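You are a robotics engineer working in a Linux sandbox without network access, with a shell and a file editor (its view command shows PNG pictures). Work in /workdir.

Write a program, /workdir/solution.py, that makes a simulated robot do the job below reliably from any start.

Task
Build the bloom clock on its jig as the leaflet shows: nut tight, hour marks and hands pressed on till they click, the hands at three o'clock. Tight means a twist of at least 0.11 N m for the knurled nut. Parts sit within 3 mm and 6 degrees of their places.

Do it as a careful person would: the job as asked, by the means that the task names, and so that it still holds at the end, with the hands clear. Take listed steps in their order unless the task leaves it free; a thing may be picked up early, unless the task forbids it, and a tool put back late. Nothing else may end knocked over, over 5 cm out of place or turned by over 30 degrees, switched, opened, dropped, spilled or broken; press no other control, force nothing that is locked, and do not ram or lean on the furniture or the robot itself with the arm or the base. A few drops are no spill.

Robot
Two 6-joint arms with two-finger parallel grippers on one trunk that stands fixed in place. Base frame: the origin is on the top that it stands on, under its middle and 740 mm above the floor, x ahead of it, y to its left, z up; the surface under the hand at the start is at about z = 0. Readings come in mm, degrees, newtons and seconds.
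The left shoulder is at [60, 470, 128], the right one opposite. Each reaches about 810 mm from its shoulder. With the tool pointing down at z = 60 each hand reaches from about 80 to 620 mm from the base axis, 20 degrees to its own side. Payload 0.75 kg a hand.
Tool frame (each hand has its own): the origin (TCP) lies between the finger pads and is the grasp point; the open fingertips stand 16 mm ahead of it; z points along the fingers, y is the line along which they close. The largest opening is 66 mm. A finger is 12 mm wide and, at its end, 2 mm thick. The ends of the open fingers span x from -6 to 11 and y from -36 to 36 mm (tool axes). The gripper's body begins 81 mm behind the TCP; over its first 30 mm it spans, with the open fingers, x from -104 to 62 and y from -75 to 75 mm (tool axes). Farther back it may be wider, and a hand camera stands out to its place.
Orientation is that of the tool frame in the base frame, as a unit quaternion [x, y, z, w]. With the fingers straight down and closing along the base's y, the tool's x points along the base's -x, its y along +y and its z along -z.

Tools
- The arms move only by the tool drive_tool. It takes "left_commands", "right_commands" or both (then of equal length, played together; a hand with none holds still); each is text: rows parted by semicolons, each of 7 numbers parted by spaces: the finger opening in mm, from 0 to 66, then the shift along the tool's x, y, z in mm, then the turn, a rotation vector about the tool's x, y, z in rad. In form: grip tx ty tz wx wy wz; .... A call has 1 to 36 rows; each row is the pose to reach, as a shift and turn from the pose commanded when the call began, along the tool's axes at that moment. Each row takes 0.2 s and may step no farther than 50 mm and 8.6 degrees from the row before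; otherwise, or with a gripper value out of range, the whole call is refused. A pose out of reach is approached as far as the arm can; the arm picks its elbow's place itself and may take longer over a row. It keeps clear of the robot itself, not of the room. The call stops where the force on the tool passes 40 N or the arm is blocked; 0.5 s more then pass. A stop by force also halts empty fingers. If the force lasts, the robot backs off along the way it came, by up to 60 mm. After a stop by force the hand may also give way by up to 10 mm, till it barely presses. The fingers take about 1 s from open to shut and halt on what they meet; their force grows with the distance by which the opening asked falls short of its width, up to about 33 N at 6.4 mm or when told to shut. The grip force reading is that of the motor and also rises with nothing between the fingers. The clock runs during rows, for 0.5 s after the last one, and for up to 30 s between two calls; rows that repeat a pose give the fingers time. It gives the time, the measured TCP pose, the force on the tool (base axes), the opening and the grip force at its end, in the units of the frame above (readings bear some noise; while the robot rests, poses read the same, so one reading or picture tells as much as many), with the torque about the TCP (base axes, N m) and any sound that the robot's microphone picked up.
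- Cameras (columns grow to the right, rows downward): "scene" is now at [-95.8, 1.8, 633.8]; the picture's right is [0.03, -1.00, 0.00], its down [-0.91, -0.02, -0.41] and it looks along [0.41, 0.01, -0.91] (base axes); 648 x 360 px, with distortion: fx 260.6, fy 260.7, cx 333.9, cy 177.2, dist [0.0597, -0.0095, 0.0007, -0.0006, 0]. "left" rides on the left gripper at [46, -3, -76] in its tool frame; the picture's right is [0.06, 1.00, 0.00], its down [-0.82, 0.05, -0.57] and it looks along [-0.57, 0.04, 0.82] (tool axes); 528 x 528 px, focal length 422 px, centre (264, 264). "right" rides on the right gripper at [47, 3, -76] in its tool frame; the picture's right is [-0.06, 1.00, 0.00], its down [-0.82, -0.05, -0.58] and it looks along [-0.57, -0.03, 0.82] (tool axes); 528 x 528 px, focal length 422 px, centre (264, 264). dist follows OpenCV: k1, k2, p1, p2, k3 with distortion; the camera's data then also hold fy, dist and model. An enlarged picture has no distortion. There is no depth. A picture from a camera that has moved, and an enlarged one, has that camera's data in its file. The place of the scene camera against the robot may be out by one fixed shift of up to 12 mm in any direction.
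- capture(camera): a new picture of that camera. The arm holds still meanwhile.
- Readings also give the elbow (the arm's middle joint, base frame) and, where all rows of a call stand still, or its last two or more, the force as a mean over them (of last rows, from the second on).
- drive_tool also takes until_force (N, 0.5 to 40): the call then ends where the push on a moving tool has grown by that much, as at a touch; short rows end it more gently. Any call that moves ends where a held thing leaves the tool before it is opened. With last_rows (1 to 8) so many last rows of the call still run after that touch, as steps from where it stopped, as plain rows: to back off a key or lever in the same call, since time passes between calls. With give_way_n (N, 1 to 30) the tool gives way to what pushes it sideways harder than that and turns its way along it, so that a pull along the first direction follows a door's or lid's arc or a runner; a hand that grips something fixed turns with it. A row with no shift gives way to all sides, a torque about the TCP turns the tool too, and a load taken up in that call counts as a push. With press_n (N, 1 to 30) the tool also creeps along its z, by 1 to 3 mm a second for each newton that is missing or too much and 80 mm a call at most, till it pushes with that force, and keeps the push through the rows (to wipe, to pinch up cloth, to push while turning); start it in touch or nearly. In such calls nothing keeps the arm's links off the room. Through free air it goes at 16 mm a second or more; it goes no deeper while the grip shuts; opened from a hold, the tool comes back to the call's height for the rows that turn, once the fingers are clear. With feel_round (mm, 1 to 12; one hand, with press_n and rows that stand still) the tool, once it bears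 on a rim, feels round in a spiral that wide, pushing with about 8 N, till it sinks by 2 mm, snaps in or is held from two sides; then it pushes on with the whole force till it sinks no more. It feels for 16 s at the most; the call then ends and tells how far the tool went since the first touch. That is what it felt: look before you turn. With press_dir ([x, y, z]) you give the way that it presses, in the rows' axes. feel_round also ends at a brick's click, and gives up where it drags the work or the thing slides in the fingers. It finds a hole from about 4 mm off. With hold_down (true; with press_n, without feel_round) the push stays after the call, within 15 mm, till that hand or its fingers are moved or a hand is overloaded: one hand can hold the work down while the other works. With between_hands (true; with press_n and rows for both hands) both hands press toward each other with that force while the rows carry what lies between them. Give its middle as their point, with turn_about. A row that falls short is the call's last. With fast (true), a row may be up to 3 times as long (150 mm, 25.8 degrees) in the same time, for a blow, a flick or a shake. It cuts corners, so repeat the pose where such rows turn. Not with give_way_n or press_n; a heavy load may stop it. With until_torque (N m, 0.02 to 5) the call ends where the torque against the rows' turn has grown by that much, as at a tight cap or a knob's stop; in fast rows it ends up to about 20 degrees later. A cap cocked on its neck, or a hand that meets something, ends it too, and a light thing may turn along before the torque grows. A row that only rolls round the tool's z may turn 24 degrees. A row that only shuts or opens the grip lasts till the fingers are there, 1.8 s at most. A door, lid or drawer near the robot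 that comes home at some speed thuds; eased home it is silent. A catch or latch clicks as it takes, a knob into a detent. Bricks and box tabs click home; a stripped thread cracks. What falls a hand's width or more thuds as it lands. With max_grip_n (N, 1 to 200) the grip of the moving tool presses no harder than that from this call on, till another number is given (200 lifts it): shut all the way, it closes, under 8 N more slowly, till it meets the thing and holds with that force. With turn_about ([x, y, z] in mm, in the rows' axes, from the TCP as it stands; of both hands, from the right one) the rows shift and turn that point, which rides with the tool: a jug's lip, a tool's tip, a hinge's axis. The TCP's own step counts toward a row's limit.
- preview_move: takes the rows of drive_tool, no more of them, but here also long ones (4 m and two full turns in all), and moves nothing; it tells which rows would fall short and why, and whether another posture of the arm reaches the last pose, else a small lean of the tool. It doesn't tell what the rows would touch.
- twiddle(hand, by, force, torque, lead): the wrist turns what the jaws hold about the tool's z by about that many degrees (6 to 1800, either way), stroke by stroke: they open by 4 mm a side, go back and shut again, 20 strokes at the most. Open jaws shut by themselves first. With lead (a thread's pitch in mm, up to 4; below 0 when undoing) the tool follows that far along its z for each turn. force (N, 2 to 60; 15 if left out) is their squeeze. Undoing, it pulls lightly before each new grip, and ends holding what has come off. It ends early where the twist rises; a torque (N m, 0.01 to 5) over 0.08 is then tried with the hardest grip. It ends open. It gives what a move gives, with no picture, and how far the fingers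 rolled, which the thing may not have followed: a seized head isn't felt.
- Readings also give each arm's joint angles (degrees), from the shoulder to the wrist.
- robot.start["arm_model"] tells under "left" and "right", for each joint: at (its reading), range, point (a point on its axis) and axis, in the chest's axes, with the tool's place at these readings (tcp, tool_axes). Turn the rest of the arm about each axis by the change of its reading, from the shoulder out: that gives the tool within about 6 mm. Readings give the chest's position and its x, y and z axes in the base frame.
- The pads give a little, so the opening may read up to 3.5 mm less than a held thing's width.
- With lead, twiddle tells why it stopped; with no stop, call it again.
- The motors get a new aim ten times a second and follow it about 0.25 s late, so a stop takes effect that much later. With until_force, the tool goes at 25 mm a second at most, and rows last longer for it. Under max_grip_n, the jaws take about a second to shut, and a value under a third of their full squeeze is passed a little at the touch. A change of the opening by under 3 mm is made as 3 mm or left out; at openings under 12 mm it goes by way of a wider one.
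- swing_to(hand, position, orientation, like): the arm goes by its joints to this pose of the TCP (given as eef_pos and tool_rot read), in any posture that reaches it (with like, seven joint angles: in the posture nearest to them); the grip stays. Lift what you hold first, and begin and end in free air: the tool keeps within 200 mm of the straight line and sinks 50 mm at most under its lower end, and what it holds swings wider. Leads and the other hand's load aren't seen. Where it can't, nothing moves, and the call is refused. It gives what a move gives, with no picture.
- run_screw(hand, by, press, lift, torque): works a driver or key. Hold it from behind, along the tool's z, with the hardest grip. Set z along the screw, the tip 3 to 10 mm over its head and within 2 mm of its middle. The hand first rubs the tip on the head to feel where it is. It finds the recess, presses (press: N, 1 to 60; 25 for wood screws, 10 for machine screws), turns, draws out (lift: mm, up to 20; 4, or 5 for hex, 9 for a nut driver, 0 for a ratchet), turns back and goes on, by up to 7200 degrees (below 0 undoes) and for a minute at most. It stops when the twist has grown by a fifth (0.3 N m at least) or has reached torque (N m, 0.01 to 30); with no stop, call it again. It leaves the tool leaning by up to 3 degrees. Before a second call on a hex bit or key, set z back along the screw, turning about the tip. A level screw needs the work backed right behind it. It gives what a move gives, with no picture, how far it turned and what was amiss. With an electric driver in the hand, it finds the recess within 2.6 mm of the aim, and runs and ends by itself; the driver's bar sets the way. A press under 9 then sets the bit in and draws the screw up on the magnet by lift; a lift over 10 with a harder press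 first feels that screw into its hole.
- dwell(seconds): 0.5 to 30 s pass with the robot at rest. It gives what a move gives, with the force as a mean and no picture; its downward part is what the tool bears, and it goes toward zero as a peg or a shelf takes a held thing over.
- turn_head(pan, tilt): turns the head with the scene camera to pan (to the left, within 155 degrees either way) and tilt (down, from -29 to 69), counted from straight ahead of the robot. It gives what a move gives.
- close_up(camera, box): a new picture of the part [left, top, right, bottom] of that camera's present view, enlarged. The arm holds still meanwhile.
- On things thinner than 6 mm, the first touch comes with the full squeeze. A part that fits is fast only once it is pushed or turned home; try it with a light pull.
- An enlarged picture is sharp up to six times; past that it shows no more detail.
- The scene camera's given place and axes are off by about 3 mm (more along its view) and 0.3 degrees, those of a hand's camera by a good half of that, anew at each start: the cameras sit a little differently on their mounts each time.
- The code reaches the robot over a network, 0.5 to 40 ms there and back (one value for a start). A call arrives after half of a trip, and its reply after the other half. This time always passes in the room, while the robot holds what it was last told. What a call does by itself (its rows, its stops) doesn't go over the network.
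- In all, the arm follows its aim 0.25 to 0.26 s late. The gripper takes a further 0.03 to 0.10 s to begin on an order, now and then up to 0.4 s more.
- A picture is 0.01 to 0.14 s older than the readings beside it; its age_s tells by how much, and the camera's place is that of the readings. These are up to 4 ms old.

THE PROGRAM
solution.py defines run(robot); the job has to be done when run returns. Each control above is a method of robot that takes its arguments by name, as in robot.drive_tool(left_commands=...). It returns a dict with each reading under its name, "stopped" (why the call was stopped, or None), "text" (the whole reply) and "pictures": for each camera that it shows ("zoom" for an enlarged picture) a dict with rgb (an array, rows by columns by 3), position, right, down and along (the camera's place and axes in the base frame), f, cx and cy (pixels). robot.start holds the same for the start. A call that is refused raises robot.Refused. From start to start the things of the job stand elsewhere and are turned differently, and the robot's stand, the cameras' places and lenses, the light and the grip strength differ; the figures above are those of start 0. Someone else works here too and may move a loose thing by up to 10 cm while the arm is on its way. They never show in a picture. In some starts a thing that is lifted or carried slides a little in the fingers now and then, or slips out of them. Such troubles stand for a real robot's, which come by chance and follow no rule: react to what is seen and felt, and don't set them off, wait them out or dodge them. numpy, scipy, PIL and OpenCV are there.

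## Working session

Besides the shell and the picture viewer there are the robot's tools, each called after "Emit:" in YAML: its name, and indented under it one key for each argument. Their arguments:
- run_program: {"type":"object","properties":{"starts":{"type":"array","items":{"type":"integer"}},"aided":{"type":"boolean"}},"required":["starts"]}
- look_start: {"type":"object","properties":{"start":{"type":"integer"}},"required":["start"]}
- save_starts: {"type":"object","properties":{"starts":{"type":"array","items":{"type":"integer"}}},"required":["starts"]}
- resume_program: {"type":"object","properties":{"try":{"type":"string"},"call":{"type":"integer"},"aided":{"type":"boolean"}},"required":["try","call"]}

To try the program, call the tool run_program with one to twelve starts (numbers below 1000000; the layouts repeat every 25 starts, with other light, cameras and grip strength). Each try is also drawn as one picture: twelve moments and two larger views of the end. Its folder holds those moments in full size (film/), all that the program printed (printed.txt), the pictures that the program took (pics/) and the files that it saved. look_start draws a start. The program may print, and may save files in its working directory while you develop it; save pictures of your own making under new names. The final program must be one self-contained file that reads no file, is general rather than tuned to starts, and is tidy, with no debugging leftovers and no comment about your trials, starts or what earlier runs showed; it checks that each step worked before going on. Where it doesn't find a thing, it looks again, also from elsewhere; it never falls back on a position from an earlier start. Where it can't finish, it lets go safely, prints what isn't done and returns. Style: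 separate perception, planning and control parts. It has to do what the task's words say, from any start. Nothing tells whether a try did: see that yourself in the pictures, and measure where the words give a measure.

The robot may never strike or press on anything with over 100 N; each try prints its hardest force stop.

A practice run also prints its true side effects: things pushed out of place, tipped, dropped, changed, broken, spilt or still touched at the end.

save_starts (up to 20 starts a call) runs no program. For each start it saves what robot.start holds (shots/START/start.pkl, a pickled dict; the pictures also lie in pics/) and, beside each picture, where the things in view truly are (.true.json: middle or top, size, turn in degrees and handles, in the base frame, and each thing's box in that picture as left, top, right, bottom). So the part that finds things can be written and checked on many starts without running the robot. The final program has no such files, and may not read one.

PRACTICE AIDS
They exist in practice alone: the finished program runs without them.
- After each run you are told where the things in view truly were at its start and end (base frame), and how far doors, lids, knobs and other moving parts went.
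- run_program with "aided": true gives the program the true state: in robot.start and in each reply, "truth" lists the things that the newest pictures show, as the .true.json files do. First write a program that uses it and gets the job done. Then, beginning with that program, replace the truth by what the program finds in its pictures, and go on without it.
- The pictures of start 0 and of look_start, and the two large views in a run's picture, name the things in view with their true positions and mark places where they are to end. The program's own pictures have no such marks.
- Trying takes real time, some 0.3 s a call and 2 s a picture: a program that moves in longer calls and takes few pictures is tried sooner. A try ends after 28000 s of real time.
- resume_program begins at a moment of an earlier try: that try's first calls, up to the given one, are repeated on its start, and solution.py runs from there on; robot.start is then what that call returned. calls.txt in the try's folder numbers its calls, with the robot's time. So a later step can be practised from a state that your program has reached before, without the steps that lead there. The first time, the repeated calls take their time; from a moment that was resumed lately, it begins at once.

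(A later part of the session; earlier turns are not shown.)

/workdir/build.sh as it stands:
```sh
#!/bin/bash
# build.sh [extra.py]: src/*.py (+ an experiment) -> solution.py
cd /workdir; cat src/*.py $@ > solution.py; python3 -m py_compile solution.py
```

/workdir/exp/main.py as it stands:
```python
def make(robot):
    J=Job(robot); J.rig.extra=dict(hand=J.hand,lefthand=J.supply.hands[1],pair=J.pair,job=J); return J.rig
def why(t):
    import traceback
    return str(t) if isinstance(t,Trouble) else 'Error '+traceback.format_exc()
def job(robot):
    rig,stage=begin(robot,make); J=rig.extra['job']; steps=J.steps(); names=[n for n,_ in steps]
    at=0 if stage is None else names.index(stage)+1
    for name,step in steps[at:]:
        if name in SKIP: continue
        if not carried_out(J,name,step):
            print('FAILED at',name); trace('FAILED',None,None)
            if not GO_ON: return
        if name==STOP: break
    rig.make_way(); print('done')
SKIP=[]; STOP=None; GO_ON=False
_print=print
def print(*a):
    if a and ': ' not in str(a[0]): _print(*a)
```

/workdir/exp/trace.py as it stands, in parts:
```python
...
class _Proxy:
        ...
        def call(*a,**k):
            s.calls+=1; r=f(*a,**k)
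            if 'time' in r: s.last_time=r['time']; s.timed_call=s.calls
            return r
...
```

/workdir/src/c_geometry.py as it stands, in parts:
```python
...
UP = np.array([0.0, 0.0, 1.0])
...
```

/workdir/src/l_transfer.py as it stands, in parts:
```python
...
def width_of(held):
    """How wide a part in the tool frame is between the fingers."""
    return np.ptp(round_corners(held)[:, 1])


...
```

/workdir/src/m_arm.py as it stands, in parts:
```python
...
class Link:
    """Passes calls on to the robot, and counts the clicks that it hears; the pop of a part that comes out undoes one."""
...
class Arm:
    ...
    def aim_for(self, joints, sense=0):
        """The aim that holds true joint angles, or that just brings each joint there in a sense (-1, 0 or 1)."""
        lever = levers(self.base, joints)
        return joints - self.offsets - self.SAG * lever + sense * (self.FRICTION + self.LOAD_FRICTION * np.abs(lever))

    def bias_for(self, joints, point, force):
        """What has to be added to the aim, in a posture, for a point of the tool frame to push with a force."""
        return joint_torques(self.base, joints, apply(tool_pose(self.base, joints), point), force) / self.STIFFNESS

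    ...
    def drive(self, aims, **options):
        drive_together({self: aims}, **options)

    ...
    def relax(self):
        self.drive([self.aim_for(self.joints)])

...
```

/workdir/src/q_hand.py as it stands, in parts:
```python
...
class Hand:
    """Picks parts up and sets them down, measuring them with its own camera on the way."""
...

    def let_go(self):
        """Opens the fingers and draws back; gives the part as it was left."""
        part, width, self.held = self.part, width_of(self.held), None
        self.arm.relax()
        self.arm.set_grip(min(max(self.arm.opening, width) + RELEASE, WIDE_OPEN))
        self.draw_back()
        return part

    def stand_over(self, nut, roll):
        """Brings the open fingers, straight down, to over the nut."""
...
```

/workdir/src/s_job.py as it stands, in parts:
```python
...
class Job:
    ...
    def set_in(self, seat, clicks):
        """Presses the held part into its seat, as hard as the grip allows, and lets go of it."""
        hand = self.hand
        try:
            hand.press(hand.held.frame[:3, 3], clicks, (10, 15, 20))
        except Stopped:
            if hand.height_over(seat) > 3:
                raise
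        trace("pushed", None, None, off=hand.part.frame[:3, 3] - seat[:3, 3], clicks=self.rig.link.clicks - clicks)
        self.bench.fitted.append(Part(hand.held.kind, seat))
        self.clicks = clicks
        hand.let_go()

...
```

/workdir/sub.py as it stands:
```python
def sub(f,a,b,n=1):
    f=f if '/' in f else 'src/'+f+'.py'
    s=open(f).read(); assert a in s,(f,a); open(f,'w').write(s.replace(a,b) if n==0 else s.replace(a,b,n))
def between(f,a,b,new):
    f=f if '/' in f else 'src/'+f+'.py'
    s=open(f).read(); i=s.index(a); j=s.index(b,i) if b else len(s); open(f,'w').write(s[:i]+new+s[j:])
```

```bash
cd /workdir; tail -12 runs/048_start50/drive.txt | cut -c1-170; tail -15 runs/048_start50/trace.txt | cut -c1-200
```

```text
976.1 r n=3 [273.83  11.46  89.79] q=[65.5 30.  73.4  0.9 66.1 -8.2] F=[ 0.8  4.5 -1.7] op=11.6 gf=25.6  
977.2 r n=3 [273.43   9.39  89.71] q=[65.4 30.  73.3  1.  66.8 -8.3] F=[ 1.8  5.1 -0.1] op=11.6 gf=26.6  
978.4 r n=3 [274.98   9.88  89.96] q=[65.3 29.9 73.4  1.  66.3 -8.3] F=[5.  9.8 0.6] op=11.6 gf=25.9  
979.5 r n=3 [274.57  10.48  89.89] q=[65.3 30.  73.4  1.1 66.3 -8.4] F=[4.3 8.7 3.1] op=11.6 gf=26.5  
980.6 r n=3 [274.27  10.48  89.69] q=[65.4 30.  73.4  1.1 66.2 -8.4] F=[ 1.7  3.2 -0.8] op=11.6 gf=25.9  
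982.8 r n=5 [274.15   9.75  85.49] q=[65.4 30.4 73.4  1.  66.3 -8.4] F=[-2.3 -5.2  2.4] op=11.6 gf=26.1  
985.2 r n=9 [274.25   9.79  83.37] q=[65.3 30.7 73.4  1.2 66.3 -8.5] F=[-4.  -8.8  1.9] op=11.6 gf=26.6  
987.5 r n=9 [273.83   9.9   82.55] q=[65.4 30.8 73.3  1.1 66.4 -8.4] F=[-2.8 -8.1  2.6] op=11.6 gf=25.8  ['heard: snap']
988.2 r n=1 [273.33   9.51  82.45] q=[65.4 30.8 73.4  1.2 66.5 -8.6] F=[-3.8 -7.5 -4. ] op=11.6 gf=25.7  
989.8 r n=2 [273.43   9.81  82.24] q=[65.4 30.9 73.2  1.2 66.7 -8.6] F=[-0.1  0.  -0.5] op=21.8 gf=0.0  
991.9 r n=8 [272.98   4.64 108.8 ] q=[65.3 28.9 71.4  1.  70.7 -8.6] F=[ 2.3  1.5 -1.9] op=21.8 gf=0.0  
996.9 r n=17 [ 298.21 -377.77  299.6 ] q=[ 21.9 -18.   94.2  -0.4 103.2  21.9] F=[4.3 0.4 0.5] op=21.8 gf=0.1  
189 t=948 survey n=[3. 0. 0. 0. 1. 1. 0.] board=[ 356.17 -280.4     1.04]
190 t=953 examine small mark [ 236.06 -235.86    0.  ] tilt 0.0 [(0.48, 'sm', 98), (0.66, 'sm', 86), (0.94, 'sm', 0), (0.57, 'sm', 98), ('free', 0.94, 0.94, (0.2))] d=[-0.09  0.06  0.  ] [0. 0. 0.]
191 t=958 hover small mark [ 235.83 -235.69    0.  ] tilt 0.0 [(0.99, 'sm', 0)] d=[-0.23  0.17  0.  ] [0. 0. 0.] lean=9.85 pitch=10.0
192 t=962 settle ok=1.0 secs=2.2 miss=[-0.04 -0.3  -0.6 ]
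193 t=963 gripped opening=11.6 off=[-0.42 -0.27 -0.54]
194 t=965 held small mark [ 235.67 -236.2    27.17] tilt 0.2 [0.98, 0.98, 0.98] d=[ 0.14 -0.11  0.42] [ 0.21  0.27 -0.  ]
195 t=970 held small mark [279.46  22.41  79.08] tilt 0.1 [1.0, 1.0, 1.0] d=[ 0.01 -0.07  0.03] [-0.19  0.01 -0.  ]
196 t=970 hole hour=8.0 d=[-1.12 -0.66 -0.1 ] pitch=10.24
197 t=981 settle ok=1.0 secs=9.6 miss=[ 0.    0.05 -0.78]
198 t=983 sunk off=[-0.03 -0.36  1.41]
199 t=985 push force=10.0 F=[-4.  -8.8  1.9] p=[273.55   8.26  59.22]
200 t=988 push force=15.0 F=[-2.8 -8.1  2.6] p=[273.11   8.3   58.4 ]
201 t=988 pushed off=[-0.43 -0.34 -1.52] clicks=1.0
== checkpoint small mark 6 call 823 t=992.9
```

```bash
cd /workdir; cat > tmp/ed.py <<'E'
from sub import *
sub('q_hand','''        """Opens the fingers and draws back; gives the part as it was left."""
        part, width, self.held = self.part, width_of(self.held), None
        self.arm.relax()
''','''        """Opens the fingers and draws back; gives the part as it was left.

        A part that is pressed in is let go while the hand still bears on it, so that it is not pulled out again.
        """
        part, width, self.held = self.part, width_of(self.held), None
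        if not pressed:
            self.arm.relax()
''')
sub('q_hand','def let_go(self):','def let_go(self, pressed=False):')
sub('s_job','''        self.clicks = clicks
        hand.let_go()''','''        self.clicks = clicks
        hand.let_go(pressed=True)''')
E
python3 tmp/ed.py; cat > tmp/stop.py <<'E'
STOP='small mark 7'
_lg=Hand.let_go; _once=[1]
def let_go(self,pressed=False):
    if pressed and _once:
        _once.pop(); c=self.rig.link.clicks
        for k in range(8):
            self.arm.drive([self.arm.aim_for(self.arm.joints)+self.arm.bias_for(self.arm.joints,self.held.frame[:3,3],(2+2*k)*UP)]*2)
            if self.rig.link.clicks<c: break
    return _lg(self,pressed)
Hand.let_go=let_go
E
./build.sh exp/trace.py exp/main.py tmp/stop.py
```

```text
(no output)
```

Emit:
resume_program:
  try: "047_start50"
  call: 776

```text
start 50: the program ran to its end; ended at 1045 s after 95 calls; force stops 0; side effects: none; picture: runs/049_start50/film.png
truly, at the start (base frame, mm): clock movement middle [197.0, -165.0, 25.0], turned 7.0 degrees; rubber washer middle [353.0, -357.0, 23.0], turned -90.0 degrees; painted clock face middle [250.0, 177.0, 48.0], turned -124.0 degrees; knurled nut middle [252.0, -284.0, 5.0], turned -14.0 degrees; large hour mark middle [427.0, -141.0, 7.0], turned -92.0 degrees; small hour mark middle [310.0, -161.0, 7.0], turned 172.0 degrees; small hour mark middle [233.0, -239.0, 7.0], turned -153.0 degrees; large hour mark middle [454.0, -228.0, 7.0], turned -1.0 degrees; small hour mark middle [317.0, -283.0, 14.0], turned -90.0 degrees; small hour mark middle [269.0, -338.0, 7.0], turned -66.0 degrees; large hour mark middle [494.0, -352.0, 7.0], turned 22.0 degrees; small hour mark middle [272.0,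 -184.0, 7.0], turned 124.0 degrees; small hour mark middle [353.0, -247.0, 14.0], turned -90.0 degrees; large hour mark middle [389.0, -319.0, 14.0], turned -90.0 degrees; small hour mark middle [353.0, -283.0, 14.0], turned -90.0 degrees; small hour mark middle [466.0, -282.0, 7.0], turned -144.0 degrees
truly, at the end (base frame, mm): painted clock face middle [308.0, -60.0, 62.0], turned -92.0 degrees; knurled nut middle [308.0, -60.0, 69.0], turned -8.0 degrees; large hour mark middle [311.0, 14.0, 67.0], turned -108.0 degrees; small hour mark middle [310.0, -161.0, 7.0], turned 172.0 degrees; small hour mark middle [274.0, 6.0, 67.0], turned 141.0 degrees; large hour mark middle [382.0, -63.0, 67.0], turned 28.0 degrees; small hour mark middle [343.0, -125.0, 67.0], turned -62.0 degrees; small hour mark middle [246.0, -21.0, 67.0], turned -39.0 degrees; large hour mark middle [234.0, -57.0, 67.0], turned 111.0 degrees; small hour mark middle [374.0, -25.0, 67.0], turned 63.0 degrees; small hour mark middle [243.0, -95.0, 67.0], turned -78.0 degrees; large hour mark middle [306.0, -134.0, 67.0], turned -61.0 degrees; small hour mark middle [269.0, -123.0, 67.0], turned -62.0 degrees; small hour mark middle [371.0, -99.0, 67.0], turned -147.0 degrees; hour hand middle [148.0, -296.0, 4.0], turned 35.0 degrees; minute hand middle [218.0, -434.0, 4.0], turned -146.0 degrees
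resumed /workdir/ckpt/047_start50_776_944.2.pkl 944.2
done
```

```bash
cd /workdir; grep -n -B4 -A8 "pop" runs/049_start50/drive.txt | cut -c1-150; grep heard runs/049_start50/drive.txt | cut -c1-150; cut -c1-170 runs/049_start50/trace.txt; grep -n "snap" -A3 runs/049_start50/drive.txt | tail -4 | cut -c1-150
```

```text
985.2 r n=9 [274.21   9.51  82.08] q=[66.4 30.8 73.5 -2.1 66.3  8.7] F=[3.6 8.6 9.9] op=11.6 gf=25.9  ['heard: snap']
1036.8 r n=9 [374.3  -21.67  83.94] q=[54.5 29.2 77.1  1.1 54.8 -4.9] F=[-1.7 -2.8  4.2] op=11.2 gf=25.4  ['heard: snap']
189 t=948 survey n=[3. 0. 0. 0. 1. 1. 0.] board=[ 356.08 -280.46    0.88]
190 t=952 examine small mark [ 236.22 -235.7     0.  ] tilt 0.0 [(0.65, 'sm', 101), (0.41, 'sm', 99), (0.9, 'sm', 0), (0.6, 'sm', 87), ('free', 0.9, 0.89, (0.3))] d=[0.1 
191 t=957 hover small mark [ 235.85 -235.68    0.  ] tilt 0.0 [(1.0, 'sm', 0)] d=[-0.37  0.02  0.  ] [0. 0. 0.] lean=9.94 pitch=10.0
192 t=965 settle ok=1.0 secs=5.6 miss=[0.08 0.27 0.58]
193 t=966 gripped opening=11.6 off=[0.25 0.04 0.53]
194 t=968 held small mark [ 235.09 -236.52   26.69] tilt 0.4 [0.95, 0.95, 0.95] d=[-0.03 -0.3   0.25] [ 0.32  0.24 -0.  ]
195 t=973 held small mark [284.06  20.83  80.19] tilt 0.1 [0.98, 0.98, 0.98] d=[-0.08  0.    0.02] [-0.01 -0.05 -0.  ]
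196 t=973 hole hour=8.0 d=[-1.08 -0.69 -0.12] pitch=10.03
197 t=979 settle ok=1.0 secs=3.5 miss=[-0.03 -0.   -2.17]
198 t=980 sunk off=[-0.04 -0.4   1.59]
199 t=983 push force=10.0 F=[-0.8 -1.3  3.7] p=[273.41   7.91  59.5 ]
200 t=985 push force=15.0 F=[3.6 8.6 9.9] p=[273.5    8.36  58.92]
201 t=985 pushed off=[-0.08 -0.24 -0.99] clicks=1.0
== checkpoint small mark 6 call 827 t=996.7
202 t=1001 survey n=[2. 0. 0. 0. 1. 1. 0.] board=[ 356.16 -280.39    1.02]
203 t=1005 examine small mark [ 274.66 -180.2     0.  ] tilt 0.0 [(0.96, 'sm', 0), (0.61, 'sm', 100), (0.6, 'sm', 87), (0.5, 'sm', 101), ('free', 0.96, 0.96, (-0.4))] d=[
204 t=1010 hover small mark [ 274.13 -180.5     0.  ] tilt 0.0 [(0.99, 'sm', 0)] d=[-0.52 -0.3   0.  ] [0. 0. 0.] lean=17.94 pitch=18.0
205 t=1016 settle ok=1.0 secs=3.4 miss=[-0.21 -0.14  0.55]
206 t=1017 gripped opening=11.6 off=[ 0.16 -0.16  0.33]
207 t=1019 held small mark [ 273.24 -180.88   26.79] tilt 0.3 [1.0, 1.0, 1.0] d=[ 0.31 -0.17  0.13] [-0.13  0.18  0.  ]
208 t=1024 held small mark [380.31 -11.72  78.53] tilt 0.1 [0.98, 0.98, 0.98] d=[ 0.16 -0.13 -0.02] [-0.09  0.01 -0.  ]
209 t=1024 hole hour=11.0 d=[-0.22 -0.2  -0.04] pitch=18.47
210 t=1033 settle ok=1.0 secs=6.7 miss=[-0.32 -0.56 -3.79]
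211 t=1034 sunk off=[-0.03 -0.13  1.98]
212 t=1037 push force=10.0 F=[-1.7 -2.8  4.2] p=[374.77 -20.99  59.99]
213 t=1037 pushed off=[-0.04 -0.47  0.05] clicks=1.0
== checkpoint small mark 7 call 870 t=1041.1
48:1036.8 r n=9 [374.3  -21.67  83.94] q=[54.5 29.2 77.1  1.1 54.8 -4.9] F=[-1.7 -2.8  4.2] op=11.2 gf=25.4  ['heard: snap']
49-1037.9 r n=2 [374.22 -21.68  83.76] q=[54.4 29.2 77.2  1.3 54.7 -4.9] F=[-1.2 -2.7  1.8] op=21.4 gf=0.1  
50-1040.1 r n=8 [369.65 -30.4  108.55] q=[54.3 26.  77.5  1.3 57.7 -5.1] F=[ 1.3  2.1 -1.3] op=21.4 gf=0.1  
51-1044.7 r n=15 [ 298.22 -378.48  300.51] q=[ 21.9 -18.1  94.1  -0.5 103.2  21.8] F=[ 3.6 -0.3  0.4] op=21.4 gf=0.1  
```

```bash
cd /workdir; ./build.sh exp/trace.py exp/main.py; python3 - <<'E'
exec(open('/workdir/exp/dev.py').read())
class R:
    start={}; Refused=KeyError
    def f(s,t): return {'text':t}
L=Link(R())
for t in ('time: 1\nheard: snap','heard: pop','heard: snap, pop','heard: snap','x stopped'): L.call('f',t=t); print(L.clicks,end=' ')
E
cp -r src tmp/src_050
```

```text
1 0 0 1 1 
```

Emit:
run_program:
  starts: [51,53,54,56,57,64,65,66,67,68,69,75]

```text
start 51: the program ran to its end; ended at 1251 s after 1010 calls; force stops 0; side effects: none; picture: runs/050_start51/film.png
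truly, at the start (base frame, mm): clock movement middle [36.0, -197.0, 25.0], turned -160.0 degrees; rubber washer middle [353.0, -357.0, 23.0], turned -90.0 degrees; painted clock face middle [205.0, 142.0, 48.0], turned -56.0 degrees; knurled nut middle [173.0, -243.0, 5.0], turned 27.0 degrees; large hour mark middle [447.0, -119.0, 7.0], turned -62.0 degrees; small hour mark middle [262.0, -184.0, 7.0], turned -146.0 degrees; small hour mark middle [317.0, -247.0, 14.0], turned -90.0 degrees; large hour mark middle [445.0, -179.0, 7.0], turned -120.0 degrees; small hour mark middle [317.0, -283.0, 14.0], turned -90.0 degrees; small hour mark middle [317.0, -319.0, 14.0], turned -90.0 degrees; large hour mark middle [460.0, -295.0, 7.0], turned 121.0 degrees; small hour mark middle [465.0, -82.0, 7.0], turned -26.0 degrees; small hour mark middle [455.0, -257.0, 7.0], turned 30.0 degrees; large hour mark middle [562.0, -337.0, 7.0], turned -180.0 degrees; small hour mark middle [353.0, -283.0, 14.0], turned -90.0 degrees; small hour mark middle [463.0, -350.0, 7.0], turned 152.0 degrees
truly, at the end (base frame, mm): painted clock face middle [309.0, -61.0, 62.0], turned -90.0 degrees; knurled nut middle [308.0, -61.0, 69.0], turned 20.0 degrees; large hour mark middle [383.0, -61.0, 67.0], turned -77.0 degrees; small hour mark middle [373.0, -24.0, 67.0], turned 162.0 degrees; small hour mark middle [372.0, -98.0, 67.0], turned -91.0 degrees; large hour mark middle [309.0, 13.0, 67.0], turned -91.0 degrees; small hour mark middle [244.0, -98.0, 67.0], turned -61.0 degrees; small hour mark middle [345.0, -125.0, 67.0], turned -76.0 degrees; large hour mark middle [308.0, -135.0, 67.0], turned 151.0 degrees; small hour mark middle [346.0, 3.0, 67.0], turned -12.0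 degrees; small hour mark middle [272.0, 3.0, 67.0], turned 55.0 degrees; large hour mark middle [235.0, -61.0, 67.0], turned -15.0 degrees; small hour mark middle [271.0, -125.0, 67.0], turned -60.0 degrees; small hour mark middle [245.0, -24.0, 67.0], turned -148.0 degrees; hour hand middle [308.0, -81.0, 79.0], turned -90.0 degrees; minute hand middle [338.0, -61.0, 87.0], turned -90.0 degrees
done

start 53: the program ran to its end; ended at 1288 s after 1071 calls; force stops 0; side effects: none; picture: runs/050_start53/film.png
truly, at the start (base frame, mm): clock movement middle [188.0, -145.0, 25.0], turned -64.0 degrees; rubber washer middle [403.0, -357.0, 23.0], turned -90.0 degrees; painted clock face middle [311.0, 136.0, 48.0], turned -78.0 degrees; knurled nut middle [170.0, -266.0, 5.0], turned 155.0 degrees; large hour mark middle [484.0, -268.0, 7.0], turned -4.0 degrees; small hour mark middle [367.0, -247.0, 14.0], turned -90.0 degrees; large hour mark middle [439.0, -247.0, 14.0], turned -90.0 degrees; large hour mark middle [485.0, -361.0, 7.0], turned 96.0 degrees; small hour mark middle [403.0, -247.0, 14.0], turned -90.0 degrees; large hour mark middle [439.0, -319.0, 14.0], turned -90.0 degrees; small hour mark middle [403.0, -319.0, 14.0], turned -90.0 degrees; hour hand middle [211.0, -318.0, 4.0], turned -35.0 degrees; minute hand middle [231.0, -512.0, 4.0], turned -26.0 degrees; oak frame strip middle [362.0, 463.0, 11.0], turned -179.0 degrees; oak frame strip middle [358.0, 515.0, 11.0], turned 0.0 degrees; oak frame strip middle [358.0, 411.0, 11.0], turned -1.0 degrees
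truly, at the end (base frame, mm): painted clock face middle [357.0, -61.0, 62.0], turned -89.0 degrees; knurled nut middle [357.0, -61.0, 69.0], turned 134.0 degrees; large hour mark middle [356.0, 13.0, 67.0], turned 72.0 degrees; small hour mark middle [319.0, 3.0, 67.0], turned 80.0 degrees; small hour mark middle [293.0, -98.0, 67.0], turned -59.0 degrees; large hour mark middle [431.0, -60.0, 67.0], turned -30.0 degrees; small hour mark middle [292.0, -24.0, 67.0], turned -179.0 degrees; small hour mark middle [320.0, -125.0, 67.0], turned 169.0 degrees; large hour mark middle [357.0, -135.0, 67.0], turned 126.0 degrees; small hour mark middle [420.0, -23.0, 67.0], turned -123.0 degrees; small hour mark middle [421.0, -97.0, 67.0], turned -60.0 degrees; large hour mark middle [283.0, -61.0, 67.0], turned -45.0 degrees; small hour mark middle [393.0, 4.0, 67.0], turned 0.0 degrees; small hour mark middle [394.0, -124.0, 67.0], turned -76.0 degrees; hour hand middle [358.0, -81.0, 79.0], turned -89.0 degrees; minute hand middle [387.0, -58.0, 87.0], turned -84.0 degrees
FAILED at looking the clock over

start 54: the program ran to its end; ended at 1179 s after 980 calls; force stops 0; side effects: none; picture: runs/050_start54/film.png
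truly, at the start (base frame, mm): clock movement middle [434.0, -3.0, 25.0], turned -58.0 degrees; rubber washer middle [392.0, -377.0, 23.0], turned -99.0 degrees; painted clock face middle [362.0, 171.0, 48.0], turned -94.0 degrees; knurled nut middle [188.0, -179.0, 5.0], turned -18.0 degrees; large hour mark middle [417.0, -175.0, 7.0], turned -107.0 degrees; small hour mark middle [233.0, -129.0, 7.0], turned -157.0 degrees; small hour mark middle [313.0, -171.0, 6.0], turned 9.0 degrees; large hour mark middle [444.0, -274.0, 14.0], turned -99.0 degrees; small hour mark middle [273.0, -236.0, 7.0], turned 1.0 degrees; small hour mark middle [362.0, -334.0, 14.0], turned -99.0 degrees; large hour mark middle [438.0, -309.0, 14.0], turned -99.0 degrees; small hour mark middle [186.0, -116.0, 7.0], turned 118.0 degrees; small hour mark middle [408.0, -268.0, 14.0], turned -99.0 degrees; large hour mark middle [433.0, -345.0, 14.0], turned -99.0 degrees; small hour mark middle [301.0, -294.0, 7.0], turned -27.0 degrees; small hour mark middle [185.0, -218.0, 7.0], turned 64.0 degrees
truly, at the end (base frame, mm): painted clock face middle [307.0, -60.0, 62.0], turned -91.0 degrees; knurled nut middle [307.0, -61.0, 69.0], turned -26.0 degrees; large hour mark middle [308.0, 14.0, 67.0], turned -94.0 degrees; small hour mark middle [372.0, -24.0, 67.0], turned -145.0 degrees; small hour mark middle [345.0, 3.0, 67.0], turned -140.0 degrees; large hour mark middle [381.0, -62.0, 67.0], turned -70.0 degrees; small hour mark middle [244.0, -22.0, 67.0], turned 28.0 degrees; small hour mark middle [343.0, -125.0, 67.0], turned -70.0 degrees; large hour mark middle [306.0, -134.0, 67.0], turned -70.0 degrees; small hour mark middle [271.0, 5.0, 67.0], turned 158.0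 degrees; small hour mark middle [269.0, -124.0, 67.0], turned -70.0 degrees; large hour mark middle [233.0, -59.0, 67.0], turned -40.0 degrees; small hour mark middle [243.0, -96.0, 67.0], turned 0.0 degrees; small hour mark middle [371.0, -98.0, 67.0], turned 65.0 degrees; hour hand middle [307.0, -81.0, 79.0], turned -91.0 degrees; minute hand middle [337.0, -61.0, 87.0], turned -90.0 degrees
done

start 56: the program ran to its end; ended at 1109 s after 962 calls; force stops 0; side effects: none; picture: runs/050_start56/film.png
truly, at the start (base frame, mm): clock movement middle [183.0, -356.0, 25.0], turned -70.0 degrees; rubber washer middle [403.0, -407.0, 23.0], turned -90.0 degrees; painted clock face middle [403.0, 158.0, 48.0], turned -77.0 degrees; knurled nut middle [240.0, -239.0, 5.0], turned -91.0 degrees; large hour mark middle [503.0, -145.0, 7.0], turned 57.0 degrees; small hour mark middle [253.0, -192.0, 7.0], turned 171.0 degrees; small hour mark middle [309.0, -236.0, 7.0], turned -80.0 degrees; large hour mark middle [439.0, -297.0, 14.0], turned -90.0 degrees; small hour mark middle [335.0, -316.0, 6.0], turned 91.0 degrees; small hour mark middle [367.0, -369.0, 14.0], turned -90.0 degrees; large hour mark middle [512.0, -289.0, 7.0], turned -76.0 degrees; small hour mark middle [437.0, -260.0, 14.0], turned -164.0 degrees; large hour mark middle [544.0, -376.0, 7.0], turned 50.0 degrees; small hour mark middle [403.0, -333.0, 14.0], turned -90.0 degrees; small hour mark middle [403.0, -369.0, 14.0], turned -90.0 degrees; hour hand middle [291.0, -336.0, 4.0], turned -170.0 degrees
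truly, at the end (base frame, mm): painted clock face middle [358.0, -109.0, 62.0], turned -91.0 degrees; knurled nut middle [358.0, -109.0, 69.0], turned -117.0 degrees; large hour mark middle [432.0, -111.0, 67.0], turned 71.0 degrees; small hour mark middle [423.0, -74.0, 67.0], turned -146.0 degrees; small hour mark middle [295.0, -71.0, 67.0], turned -68.0 degrees; large hour mark middle [284.0, -108.0, 67.0], turned -62.0 degrees; small hour mark middle [319.0, -173.0, 67.0], turned -74.0 degrees; small hour mark middle [393.0, -175.0, 67.0], turned -63.0 degrees; large hour mark middle [360.0, -36.0, 67.0], turned -48.0 degrees; small hour mark middle [322.0, -44.0, 67.0], turned -134.0 degrees; small hour mark middle [396.0, -46.0, 67.0], turned 22.0 degrees; large hour mark middle [356.0, -183.0, 67.0], turned 78.0 degrees; small hour mark middle [421.0, -148.0, 67.0], turned -79.0 degrees; small hour mark middle [293.0, -145.0, 67.0], turned -47.0 degrees; hour hand middle [358.0, -129.0, 79.0], turned -90.0 degrees; minute hand middle [388.0, -110.0, 87.0], turned -92.0 degrees
done

start 57: the program ran to its end; ended at 1241 s after 1013 calls; force stops 0; side effects: none; picture: runs/050_start57/film.png
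truly, at the start (base frame, mm): clock movement middle [488.0, -173.0, 25.0], turned -78.0 degrees; rubber washer middle [403.0, -407.0, 23.0], turned -90.0 degrees; painted clock face middle [346.0, 81.0, 48.0], turned -92.0 degrees; knurled nut middle [175.0, -279.0, 5.0], turned -37.0 degrees; large hour mark middle [506.0, -285.0, 7.0], turned -97.0 degrees; small hour mark middle [367.0, -261.0, 14.0], turned -90.0 degrees; small hour mark middle [296.0, -239.0, 7.0], turned 34.0 degrees; large hour mark middle [272.0, -196.0, 7.0], turned 148.0 degrees; small hour mark middle [318.0, -275.0, 7.0], turned -171.0 degrees; small hour mark middle [200.0, -427.0, 7.0], turned -81.0 degrees; large hour mark middle [468.0, -319.0, 8.0], turned 40.0 degrees; small hour mark middle [336.0, -213.0, 7.0], turned 109.0 degrees; small hour mark middle [403.0, -297.0, 14.0], turned -90.0 degrees; large hour mark middle [496.0, -359.0, 7.0], turned -16.0 degrees; small hour mark middle [251.0, -283.0, 7.0], turned 45.0 degrees; small hour mark middle [403.0, -369.0, 14.0], turned -90.0 degrees
truly, at the end (base frame, mm): painted clock face middle [357.0, -111.0, 62.0], turned -90.0 degrees; knurled nut middle [357.0, -111.0, 69.0], turned -61.0 degrees; large hour mark middle [431.0, -112.0, 67.0], turned -83.0 degrees; small hour mark middle [394.0, -176.0, 67.0], turned -76.0 degrees; small hour mark middle [321.0, -47.0, 67.0], turned 50.0 degrees; large hour mark middle [283.0, -111.0, 67.0], turned 161.0 degrees; small hour mark middle [422.0, -75.0, 67.0], turned 144.0 degrees; small hour mark middle [320.0, -175.0, 67.0], turned -52.0 degrees; large hour mark middle [358.0, -37.0, 67.0], turned 106.0 degrees; small hour mark middle [395.0, -47.0, 67.0], turned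 94.0 degrees; small hour mark middle [421.0, -149.0, 67.0], turned -76.0 degrees; large hour mark middle [357.0, -185.0, 67.0], turned 14.0 degrees; small hour mark middle [293.0, -148.0, 67.0], turned 59.0 degrees; small hour mark middle [294.0, -74.0, 67.0], turned -46.0 degrees; hour hand middle [358.0, -131.0, 79.0], turned -88.0 degrees; minute hand middle [387.0, -111.0, 87.0], turned -90.0 degrees
done

start 64: the program ran to its end; ended at 1288 s after 1001 calls; force stops 0; side effects: none; picture: runs/050_start64/film.png
truly, at the start (base frame, mm): clock movement middle [159.0, -157.0, 25.0], turned -178.0 degrees; rubber washer middle [403.0, -357.0, 23.0], turned -90.0 degrees; painted clock face middle [314.0, 135.0, 48.0], turned -55.0 degrees; knurled nut middle [150.0, -249.0, 5.0], turned -77.0 degrees; large hour mark middle [478.0, -224.0, 7.0], turned -157.0 degrees; small hour mark middle [238.0, -217.0, 7.0], turned -54.0 degrees; small hour mark middle [274.0, -244.0, 7.0], turned -149.0 degrees; large hour mark middle [439.0, -247.0, 14.0], turned -90.0 degrees; small hour mark middle [256.0, -351.0, 7.0], turned -82.0 degrees; small hour mark middle [356.0, -428.0, 7.0], turned -11.0 degrees; large hour mark middle [439.0, -283.0, 14.0], turned -90.0 degrees; small hour mark middle [403.0, -211.0, 14.0], turned -90.0 degrees; small hour mark middle [403.0, -247.0, 14.0], turned -90.0 degrees; large hour mark middle [524.0, -244.0, 7.0], turned -88.0 degrees; small hour mark middle [305.0, -169.0, 7.0], turned -70.0 degrees; small hour mark middle [493.0, -281.0, 7.0], turned 66.0 degrees
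truly, at the end (base frame, mm): painted clock face middle [358.0, -60.0, 62.0], turned -89.0 degrees; knurled nut middle [358.0, -60.0, 69.0], turned -110.0 degrees; large hour mark middle [432.0, -58.0, 67.0], turned -111.0 degrees; small hour mark middle [320.0, 4.0, 67.0], turned -112.0 degrees; small hour mark middle [422.0, -21.0, 67.0], turned 137.0 degrees; large hour mark middle [284.0, -61.0, 67.0], turned -74.0 degrees; small hour mark middle [423.0, -95.0, 67.0], turned 8.0 degrees; small hour mark middle [293.0, -24.0, 67.0], turned 31.0 degrees; large hour mark middle [360.0, -133.0, 67.0], turned -74.0 degrees; small hour mark middle [397.0, -123.0, 67.0], turned -75.0 degrees; small hour mark middle [295.0, -98.0, 67.0], turned -62.0 degrees; large hour mark middle [357.0, 14.0, 67.0], turned -27.0 degrees; small hour mark middle [394.0, 6.0, 67.0], turned -101.0 degrees; small hour mark middle [323.0, -125.0, 67.0], turned 81.0 degrees; hour hand middle [358.0, -80.0, 79.0], turned -90.0 degrees; minute hand middle [388.0, -60.0, 87.0], turned -90.0 degrees
done

start 65: the program ran to its end; ended at 1210 s after 1002 calls; force stops 0; side effects: none; picture: runs/050_start65/film.png
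truly, at the start (base frame, mm): clock movement middle [170.0, -348.0, 25.0], turned 155.0 degrees; rubber washer middle [353.0, -357.0, 23.0], turned -90.0 degrees; painted clock face middle [370.0, 182.0, 48.0], turned -119.0 degrees; knurled nut middle [223.0, -174.0, 5.0], turned -50.0 degrees; large hour mark middle [432.0, -138.0, 7.0], turned 24.0 degrees; small hour mark middle [285.0, -223.0, 6.0], turned 92.0 degrees; small hour mark middle [353.0, -247.0, 14.0], turned -19.0 degrees; large hour mark middle [389.0, -247.0, 14.0], turned -90.0 degrees; small hour mark middle [317.0, -283.0, 14.0], turned -90.0 degrees; small hour mark middle [317.0, -319.0, 14.0], turned -90.0 degrees; large hour mark middle [389.0, -283.0, 14.0], turned -90.0 degrees; small hour mark middle [353.0, -211.0, 14.0], turned -90.0 degrees; small hour mark middle [458.0, -182.0, 7.0], turned 152.0 degrees; large hour mark middle [367.0, -421.0, 7.0], turned -111.0 degrees; small hour mark middle [439.0, -241.0, 7.0], turned -35.0 degrees; small hour mark middle [444.0, -296.0, 7.0], turned 121.0 degrees
truly, at the end (base frame, mm): painted clock face middle [308.0, -60.0, 62.0], turned -89.0 degrees; knurled nut middle [308.0, -61.0, 69.0], turned -61.0 degrees; large hour mark middle [382.0, -59.0, 67.0], turned 25.0 degrees; small hour mark middle [345.0, 5.0, 67.0], turned 19.0 degrees; small hour mark middle [244.0, -24.0, 67.0], turned 24.0 degrees; large hour mark middle [234.0, -61.0, 67.0], turned -59.0 degrees; small hour mark middle [272.0, -124.0, 67.0], turned -60.0 degrees; small hour mark middle [245.0, -98.0, 67.0], turned -61.0 degrees; large hour mark middle [309.0, -134.0, 67.0], turned -74.0 degrees; small hour mark middle [346.0, -124.0, 67.0], turned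 -90.0 degrees; small hour mark middle [372.0, -22.0, 67.0], turned -149.0 degrees; large hour mark middle [308.0, 14.0, 67.0], turned 13.0 degrees; small hour mark middle [271.0, 4.0, 67.0], turned -4.0 degrees; small hour mark middle [373.0, -96.0, 67.0], turned 150.0 degrees; hour hand middle [308.0, -81.0, 79.0], turned -90.0 degrees; minute hand middle [338.0, -61.0, 87.0], turned -90.0 degrees
done

start 66: the program ran to its end; ended at 5230 s after 3178 calls; force stops 0; side effects: none; picture: runs/050_start66/film.png
truly, at the start (base frame, mm): clock movement middle [470.0, -237.0, 25.0], turned -165.0 degrees; rubber washer middle [357.0, -359.0, 23.0], turned -91.0 degrees; painted clock face middle [278.0, 109.0, 48.0], turned -62.0 degrees; knurled nut middle [112.0, -159.0, 5.0], turned -77.0 degrees; large hour mark middle [402.0, -185.0, 8.0], turned 176.0 degrees; small hour mark middle [323.0, -248.0, 14.0], turned -91.0 degrees; large hour mark middle [395.0, -250.0, 14.0], turned -91.0 degrees; large hour mark middle [394.0, -286.0, 14.0], turned -91.0 degrees; small hour mark middle [360.0, -213.0, 14.0], turned -91.0 degrees; small hour mark middle [290.0, -276.0, 6.0], turned -91.0 degrees; large hour mark middle [394.0, -322.0, 14.0], turned -91.0 degrees; small hour mark middle [358.0, -285.0, 14.0], turned -91.0 degrees; hour hand middle [151.0, -228.0, 4.0], turned -67.0 degrees; minute hand middle [218.0, -395.0, 4.0], turned 41.0 degrees; oak frame strip middle [312.0, 463.0, 11.0], turned -179.0 degrees; oak frame strip middle [308.0, 515.0, 11.0], turned 0.0 degrees
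truly, at the end (base frame, mm): painted clock face middle [308.0, -60.0, 62.0], turned -89.0 degrees; knurled nut middle [308.0, -60.0, 69.0], turned -93.0 degrees; large hour mark middle [306.0, 14.0, 67.0], turned 110.0 degrees; small hour mark middle [344.0, 5.0, 67.0], turned 109.0 degrees; small hour mark middle [245.0, -98.0, 67.0], turned -76.0 degrees; large hour mark middle [382.0, -58.0, 67.0], turned -105.0 degrees; small hour mark middle [371.0, -21.0, 67.0], turned -78.0 degrees; large hour mark middle [234.0, -61.0, 67.0], turned -80.0 degrees; small hour mark middle [270.0, 3.0, 67.0], turned -106.0 degrees; small hour mark middle [472.0, -431.0, 6.0], turned 180.0 degrees; large hour mark middle [310.0, -134.0, 67.0], turned -76.0 degrees; small hour mark middle [272.0, -125.0, 67.0], turned -61.0 degrees; small hour mark middle [243.0, -24.0, 67.0], turned -43.0 degrees; hour hand middle [151.0, -228.0, 4.0], turned -67.0 degrees; minute hand middle [218.0, -395.0, 4.0], turned 41.0 degrees; pin holder middle [357.0, -286.0, 13.0], turned -91.0 degrees
FAILED at small mark 8

start 67: the program ran to its end; ended at 1416 s after 1113 calls; force stops 0; side effects: none; picture: runs/050_start67/film.png
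truly, at the start (base frame, mm): clock movement middle [431.0, 17.0, 25.0], turned 81.0 degrees; rubber washer middle [353.0, -357.0, 23.0], turned -90.0 degrees; painted clock face middle [210.0, 151.0, 48.0], turned -62.0 degrees; knurled nut middle [207.0, -170.0, 5.0], turned 68.0 degrees; large hour mark middle [482.0, -80.0, 7.0], turned -9.0 degrees; small hour mark middle [182.0, -59.0, 7.0], turned -130.0 degrees; small hour mark middle [271.0, -239.0, 7.0], turned 78.0 degrees; large hour mark middle [389.0, -247.0, 14.0], turned -90.0 degrees; small hour mark middle [212.0, -295.0, 7.0], turned 171.0 degrees; small hour mark middle [317.0, -319.0, 14.0], turned -90.0 degrees; large hour mark middle [472.0, -305.0, 7.0], turned -132.0 degrees; small hour mark middle [447.0, -237.0, 7.0], turned -121.0 degrees; large hour mark middle [474.0, -379.0, 7.0], turned -180.0 degrees; small hour mark middle [353.0, -283.0, 14.0], turned -90.0 degrees; small hour mark middle [441.0, -342.0, 7.0], turned 151.0 degrees; hour hand middle [114.0, -302.0, 4.0], turned -86.0 degrees
truly, at the end (base frame, mm): painted clock face middle [308.0, -59.0, 62.0], turned -90.0 degrees; knurled nut middle [308.0, -59.0, 69.0], turned 66.0 degrees; large hour mark middle [308.0, 15.0, 67.0], turned 4.0 degrees; small hour mark middle [372.0, -22.0, 67.0], turned 59.0 degrees; small hour mark middle [345.0, 5.0, 67.0], turned 100.0 degrees; large hour mark middle [308.0, -133.0, 67.0], turned -60.0 degrees; small hour mark middle [372.0, -96.0, 67.0], turned 170.0 degrees; small hour mark middle [244.0, -96.0, 67.0], turned -61.0 degrees; large hour mark middle [234.0, -59.0, 67.0], turned -117.0 degrees; small hour mark middle [271.0, 5.0, 67.0], turned -37.0 degrees; small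 hour mark middle [244.0, -22.0, 67.0], turned -77.0 degrees; large hour mark middle [382.0, -59.0, 67.0], turned -135.0 degrees; small hour mark middle [271.0, -123.0, 67.0], turned -61.0 degrees; small hour mark middle [345.0, -123.0, 67.0], turned 179.0 degrees; hour hand middle [308.0, -79.0, 79.0], turned -90.0 degrees; minute hand middle [338.0, -60.0, 87.0], turned -90.0 degrees
done

start 68: the program ran to its end; ended at 1297 s after 1003 calls; force stops 0; side effects: ck mark7 is still touched; picture: runs/050_start68/film.png
truly, at the start (base frame, mm): clock movement middle [232.0, -170.0, 25.0], turned 135.0 degrees; rubber washer middle [403.0, -357.0, 23.0], turned -90.0 degrees; painted clock face middle [272.0, 141.0, 48.0], turned -95.0 degrees; knurled nut middle [121.0, -159.0, 5.0], turned 19.0 degrees; large hour mark middle [460.0, -139.0, 7.0], turned -33.0 degrees; small hour mark middle [332.0, -161.0, 7.0], turned 130.0 degrees; small hour mark middle [315.0, -218.0, 7.0], turned 24.0 degrees; large hour mark middle [502.0, -227.0, 7.0], turned 27.0 degrees; small hour mark middle [228.0, -240.0, 7.0], turned 66.0 degrees; small hour mark middle [258.0, -330.0, 7.0], turned 94.0 degrees; large hour mark middle [439.0, -283.0, 14.0], turned -90.0 degrees; small hour mark middle [411.0, -168.0, 7.0], turned 22.0 degrees; small hour mark middle [439.0, -249.0, 14.0], turned -30.0 degrees; large hour mark middle [573.0, -236.0, 7.0], turned -101.0 degrees; small hour mark middle [403.0, -283.0, 14.0], turned -90.0 degrees; small hour mark middle [403.0, -319.0, 14.0], turned -90.0 degrees
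truly, at the end (base frame, mm): painted clock face middle [296.0, -27.0, 64.0], turned -73.0 degrees; knurled nut middle [294.0, -26.0, 71.0], turned 14.0 degrees; large hour mark middle [363.0, -1.0, 85.0], turned -91.0 degrees; small hour mark middle [332.0, -161.0, 7.0], turned 130.0 degrees; small hour mark middle [364.0, -39.0, 91.0], turned 87.0 degrees; large hour mark middle [316.0, -95.0, 87.0], turned 61.0 degrees; small hour mark middle [225.0, -14.0, 47.0], turned 99.0 degrees; small hour mark middle [242.0, 20.0, 46.0], turned 67.0 degrees; large hour mark middle [227.0, -52.0, 54.0], turned -58.0 degrees; small hour mark middle [430.0, -16.0, 131.0], turned -31.0 degrees; small hour mark middle [347.0, -73.0, 92.0], turned 4.0 degrees; large hour mark middle [273.0, 42.0, 52.0], turned -112.0 degrees; small hour mark middle [280.0, -99.0, 77.0], turned -42.0 degrees; small hour mark middle [247.0, -83.0, 65.0], turned -42.0 degrees; hour hand middle [190.0, -353.0, 4.0], turned 14.0 degrees; minute hand middle [215.0, -442.0, 4.0], turned 177.0 degrees
FAILED at small mark 7

start 69: the program ran to its end; ended at 1192 s after 1029 calls; force stops 0; side effects: none; picture: runs/050_start69/film.png
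truly, at the start (base frame, mm): clock movement middle [148.0, -87.0, 25.0], turned -32.0 degrees; rubber washer middle [353.0, -357.0, 23.0], turned -90.0 degrees; painted clock face middle [224.0, 201.0, 48.0], turned -112.0 degrees; knurled nut middle [169.0, -217.0, 5.0], turned -167.0 degrees; large hour mark middle [389.0, -211.0, 14.0], turned -90.0 degrees; large hour mark middle [389.0, -247.0, 14.0], turned -90.0 degrees; small hour mark middle [317.0, -283.0, 14.0], turned -90.0 degrees; large hour mark middle [389.0, -283.0, 14.0], turned -90.0 degrees; large hour mark middle [441.0, -313.0, 7.0], turned -24.0 degrees; hour hand middle [297.0, -416.0, 4.0], turned -138.0 degrees; minute hand middle [206.0, -383.0, 4.0], turned 140.0 degrees; oak frame strip middle [312.0, 463.0, 11.0], turned -179.0 degrees; oak frame strip middle [308.0, 515.0, 11.0], turned 0.0 degrees; oak frame strip middle [308.0, 411.0, 11.0], turned -1.0 degrees; oak frame strip middle [312.0, 359.0, 11.0], turned 180.0 degrees; pin holder middle [353.0, -283.0, 13.0], turned -90.0 degrees
truly, at the end (base frame, mm): painted clock face middle [308.0, -60.0, 62.0], turned -90.0 degrees; knurled nut middle [308.0, -60.0, 69.0], turned 177.0 degrees; large hour mark middle [234.0, -59.0, 67.0], turned -60.0 degrees; small hour mark middle [271.0, -124.0, 67.0], turned -75.0 degrees; small hour mark middle [373.0, -24.0, 67.0], turned -64.0 degrees; large hour mark middle [308.0, -134.0, 67.0], turned -76.0 degrees; small hour mark middle [244.0, -96.0, 67.0], turned -61.0 degrees; small hour mark middle [372.0, -98.0, 67.0], turned 44.0 degrees; large hour mark middle [382.0, -61.0, 67.0], turned -91.0 degrees; small hour mark middle [244.0, -22.0, 67.0], turned -16.0 degrees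; small hour mark middle [346.0, 4.0, 67.0], turned 168.0 degrees; large hour mark middle [309.0, 14.0, 67.0], turned -9.0 degrees; small hour mark middle [345.0, -124.0, 67.0], turned -89.0 degrees; small hour mark middle [272.0, 4.0, 67.0], turned 41.0 degrees; hour hand middle [308.0, -80.0, 79.0], turned -90.0 degrees; minute hand middle [337.0, -60.0, 87.0], turned -90.0 degrees
done

start 75: the program ran to its end; ended at 1247 s after 1007 calls; force stops 0; side effects: none; picture: runs/050_start75/film.png
truly, at the start (base frame, mm): clock movement middle [197.0, -165.0, 25.0], turned 7.0 degrees; rubber washer middle [353.0, -357.0, 23.0], turned -90.0 degrees; painted clock face middle [250.0, 177.0, 48.0], turned -124.0 degrees; knurled nut middle [252.0, -284.0, 5.0], turned -14.0 degrees; large hour mark middle [427.0, -141.0, 7.0], turned -92.0 degrees; small hour mark middle [310.0, -161.0, 7.0], turned 172.0 degrees; small hour mark middle [233.0, -239.0, 7.0], turned -153.0 degrees; large hour mark middle [454.0, -228.0, 7.0], turned -1.0 degrees; small hour mark middle [317.0, -283.0, 14.0], turned -90.0 degrees; small hour mark middle [269.0, -338.0, 7.0], turned -66.0 degrees; large hour mark middle [494.0, -352.0, 7.0], turned 22.0 degrees; small hour mark middle [272.0, -184.0, 7.0], turned 124.0 degrees; small hour mark middle [353.0, -247.0, 14.0], turned -90.0 degrees; large hour mark middle [389.0, -319.0, 14.0], turned -90.0 degrees; small hour mark middle [353.0, -283.0, 14.0], turned -90.0 degrees; small hour mark middle [466.0, -282.0, 7.0], turned -144.0 degrees
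truly, at the end (base frame, mm): painted clock face middle [308.0, -61.0, 62.0], turned -90.0 degrees; knurled nut middle [308.0, -61.0, 69.0], turned -14.0 degrees; large hour mark middle [309.0, 13.0, 67.0], turned -107.0 degrees; small hour mark middle [346.0, 3.0, 67.0], turned 25.0 degrees; small hour mark middle [272.0, 3.0, 67.0], turned 146.0 degrees; large hour mark middle [382.0, -61.0, 67.0], turned 29.0 degrees; small hour mark middle [345.0, -125.0, 67.0], turned -76.0 degrees; small hour mark middle [372.0, -98.0, 67.0], turned -53.0 degrees; large hour mark middle [234.0, -61.0, 67.0], turned 111.0 degrees; small hour mark middle [373.0, -24.0, 67.0], turned 63.0 degrees; small hour mark middle [244.0, -98.0, 67.0], turned -67.0 degrees; large hour mark middle [308.0, -135.0, 67.0], turned -60.0 degrees; small hour mark middle [271.0, -125.0, 67.0], turned -60.0 degrees; small hour mark middle [244.0, -24.0, 67.0], turned -100.0 degrees; hour hand middle [308.0, -81.0, 79.0], turned -90.0 degrees; minute hand middle [337.0, -61.0, 87.0], turned -91.0 degrees
done
```

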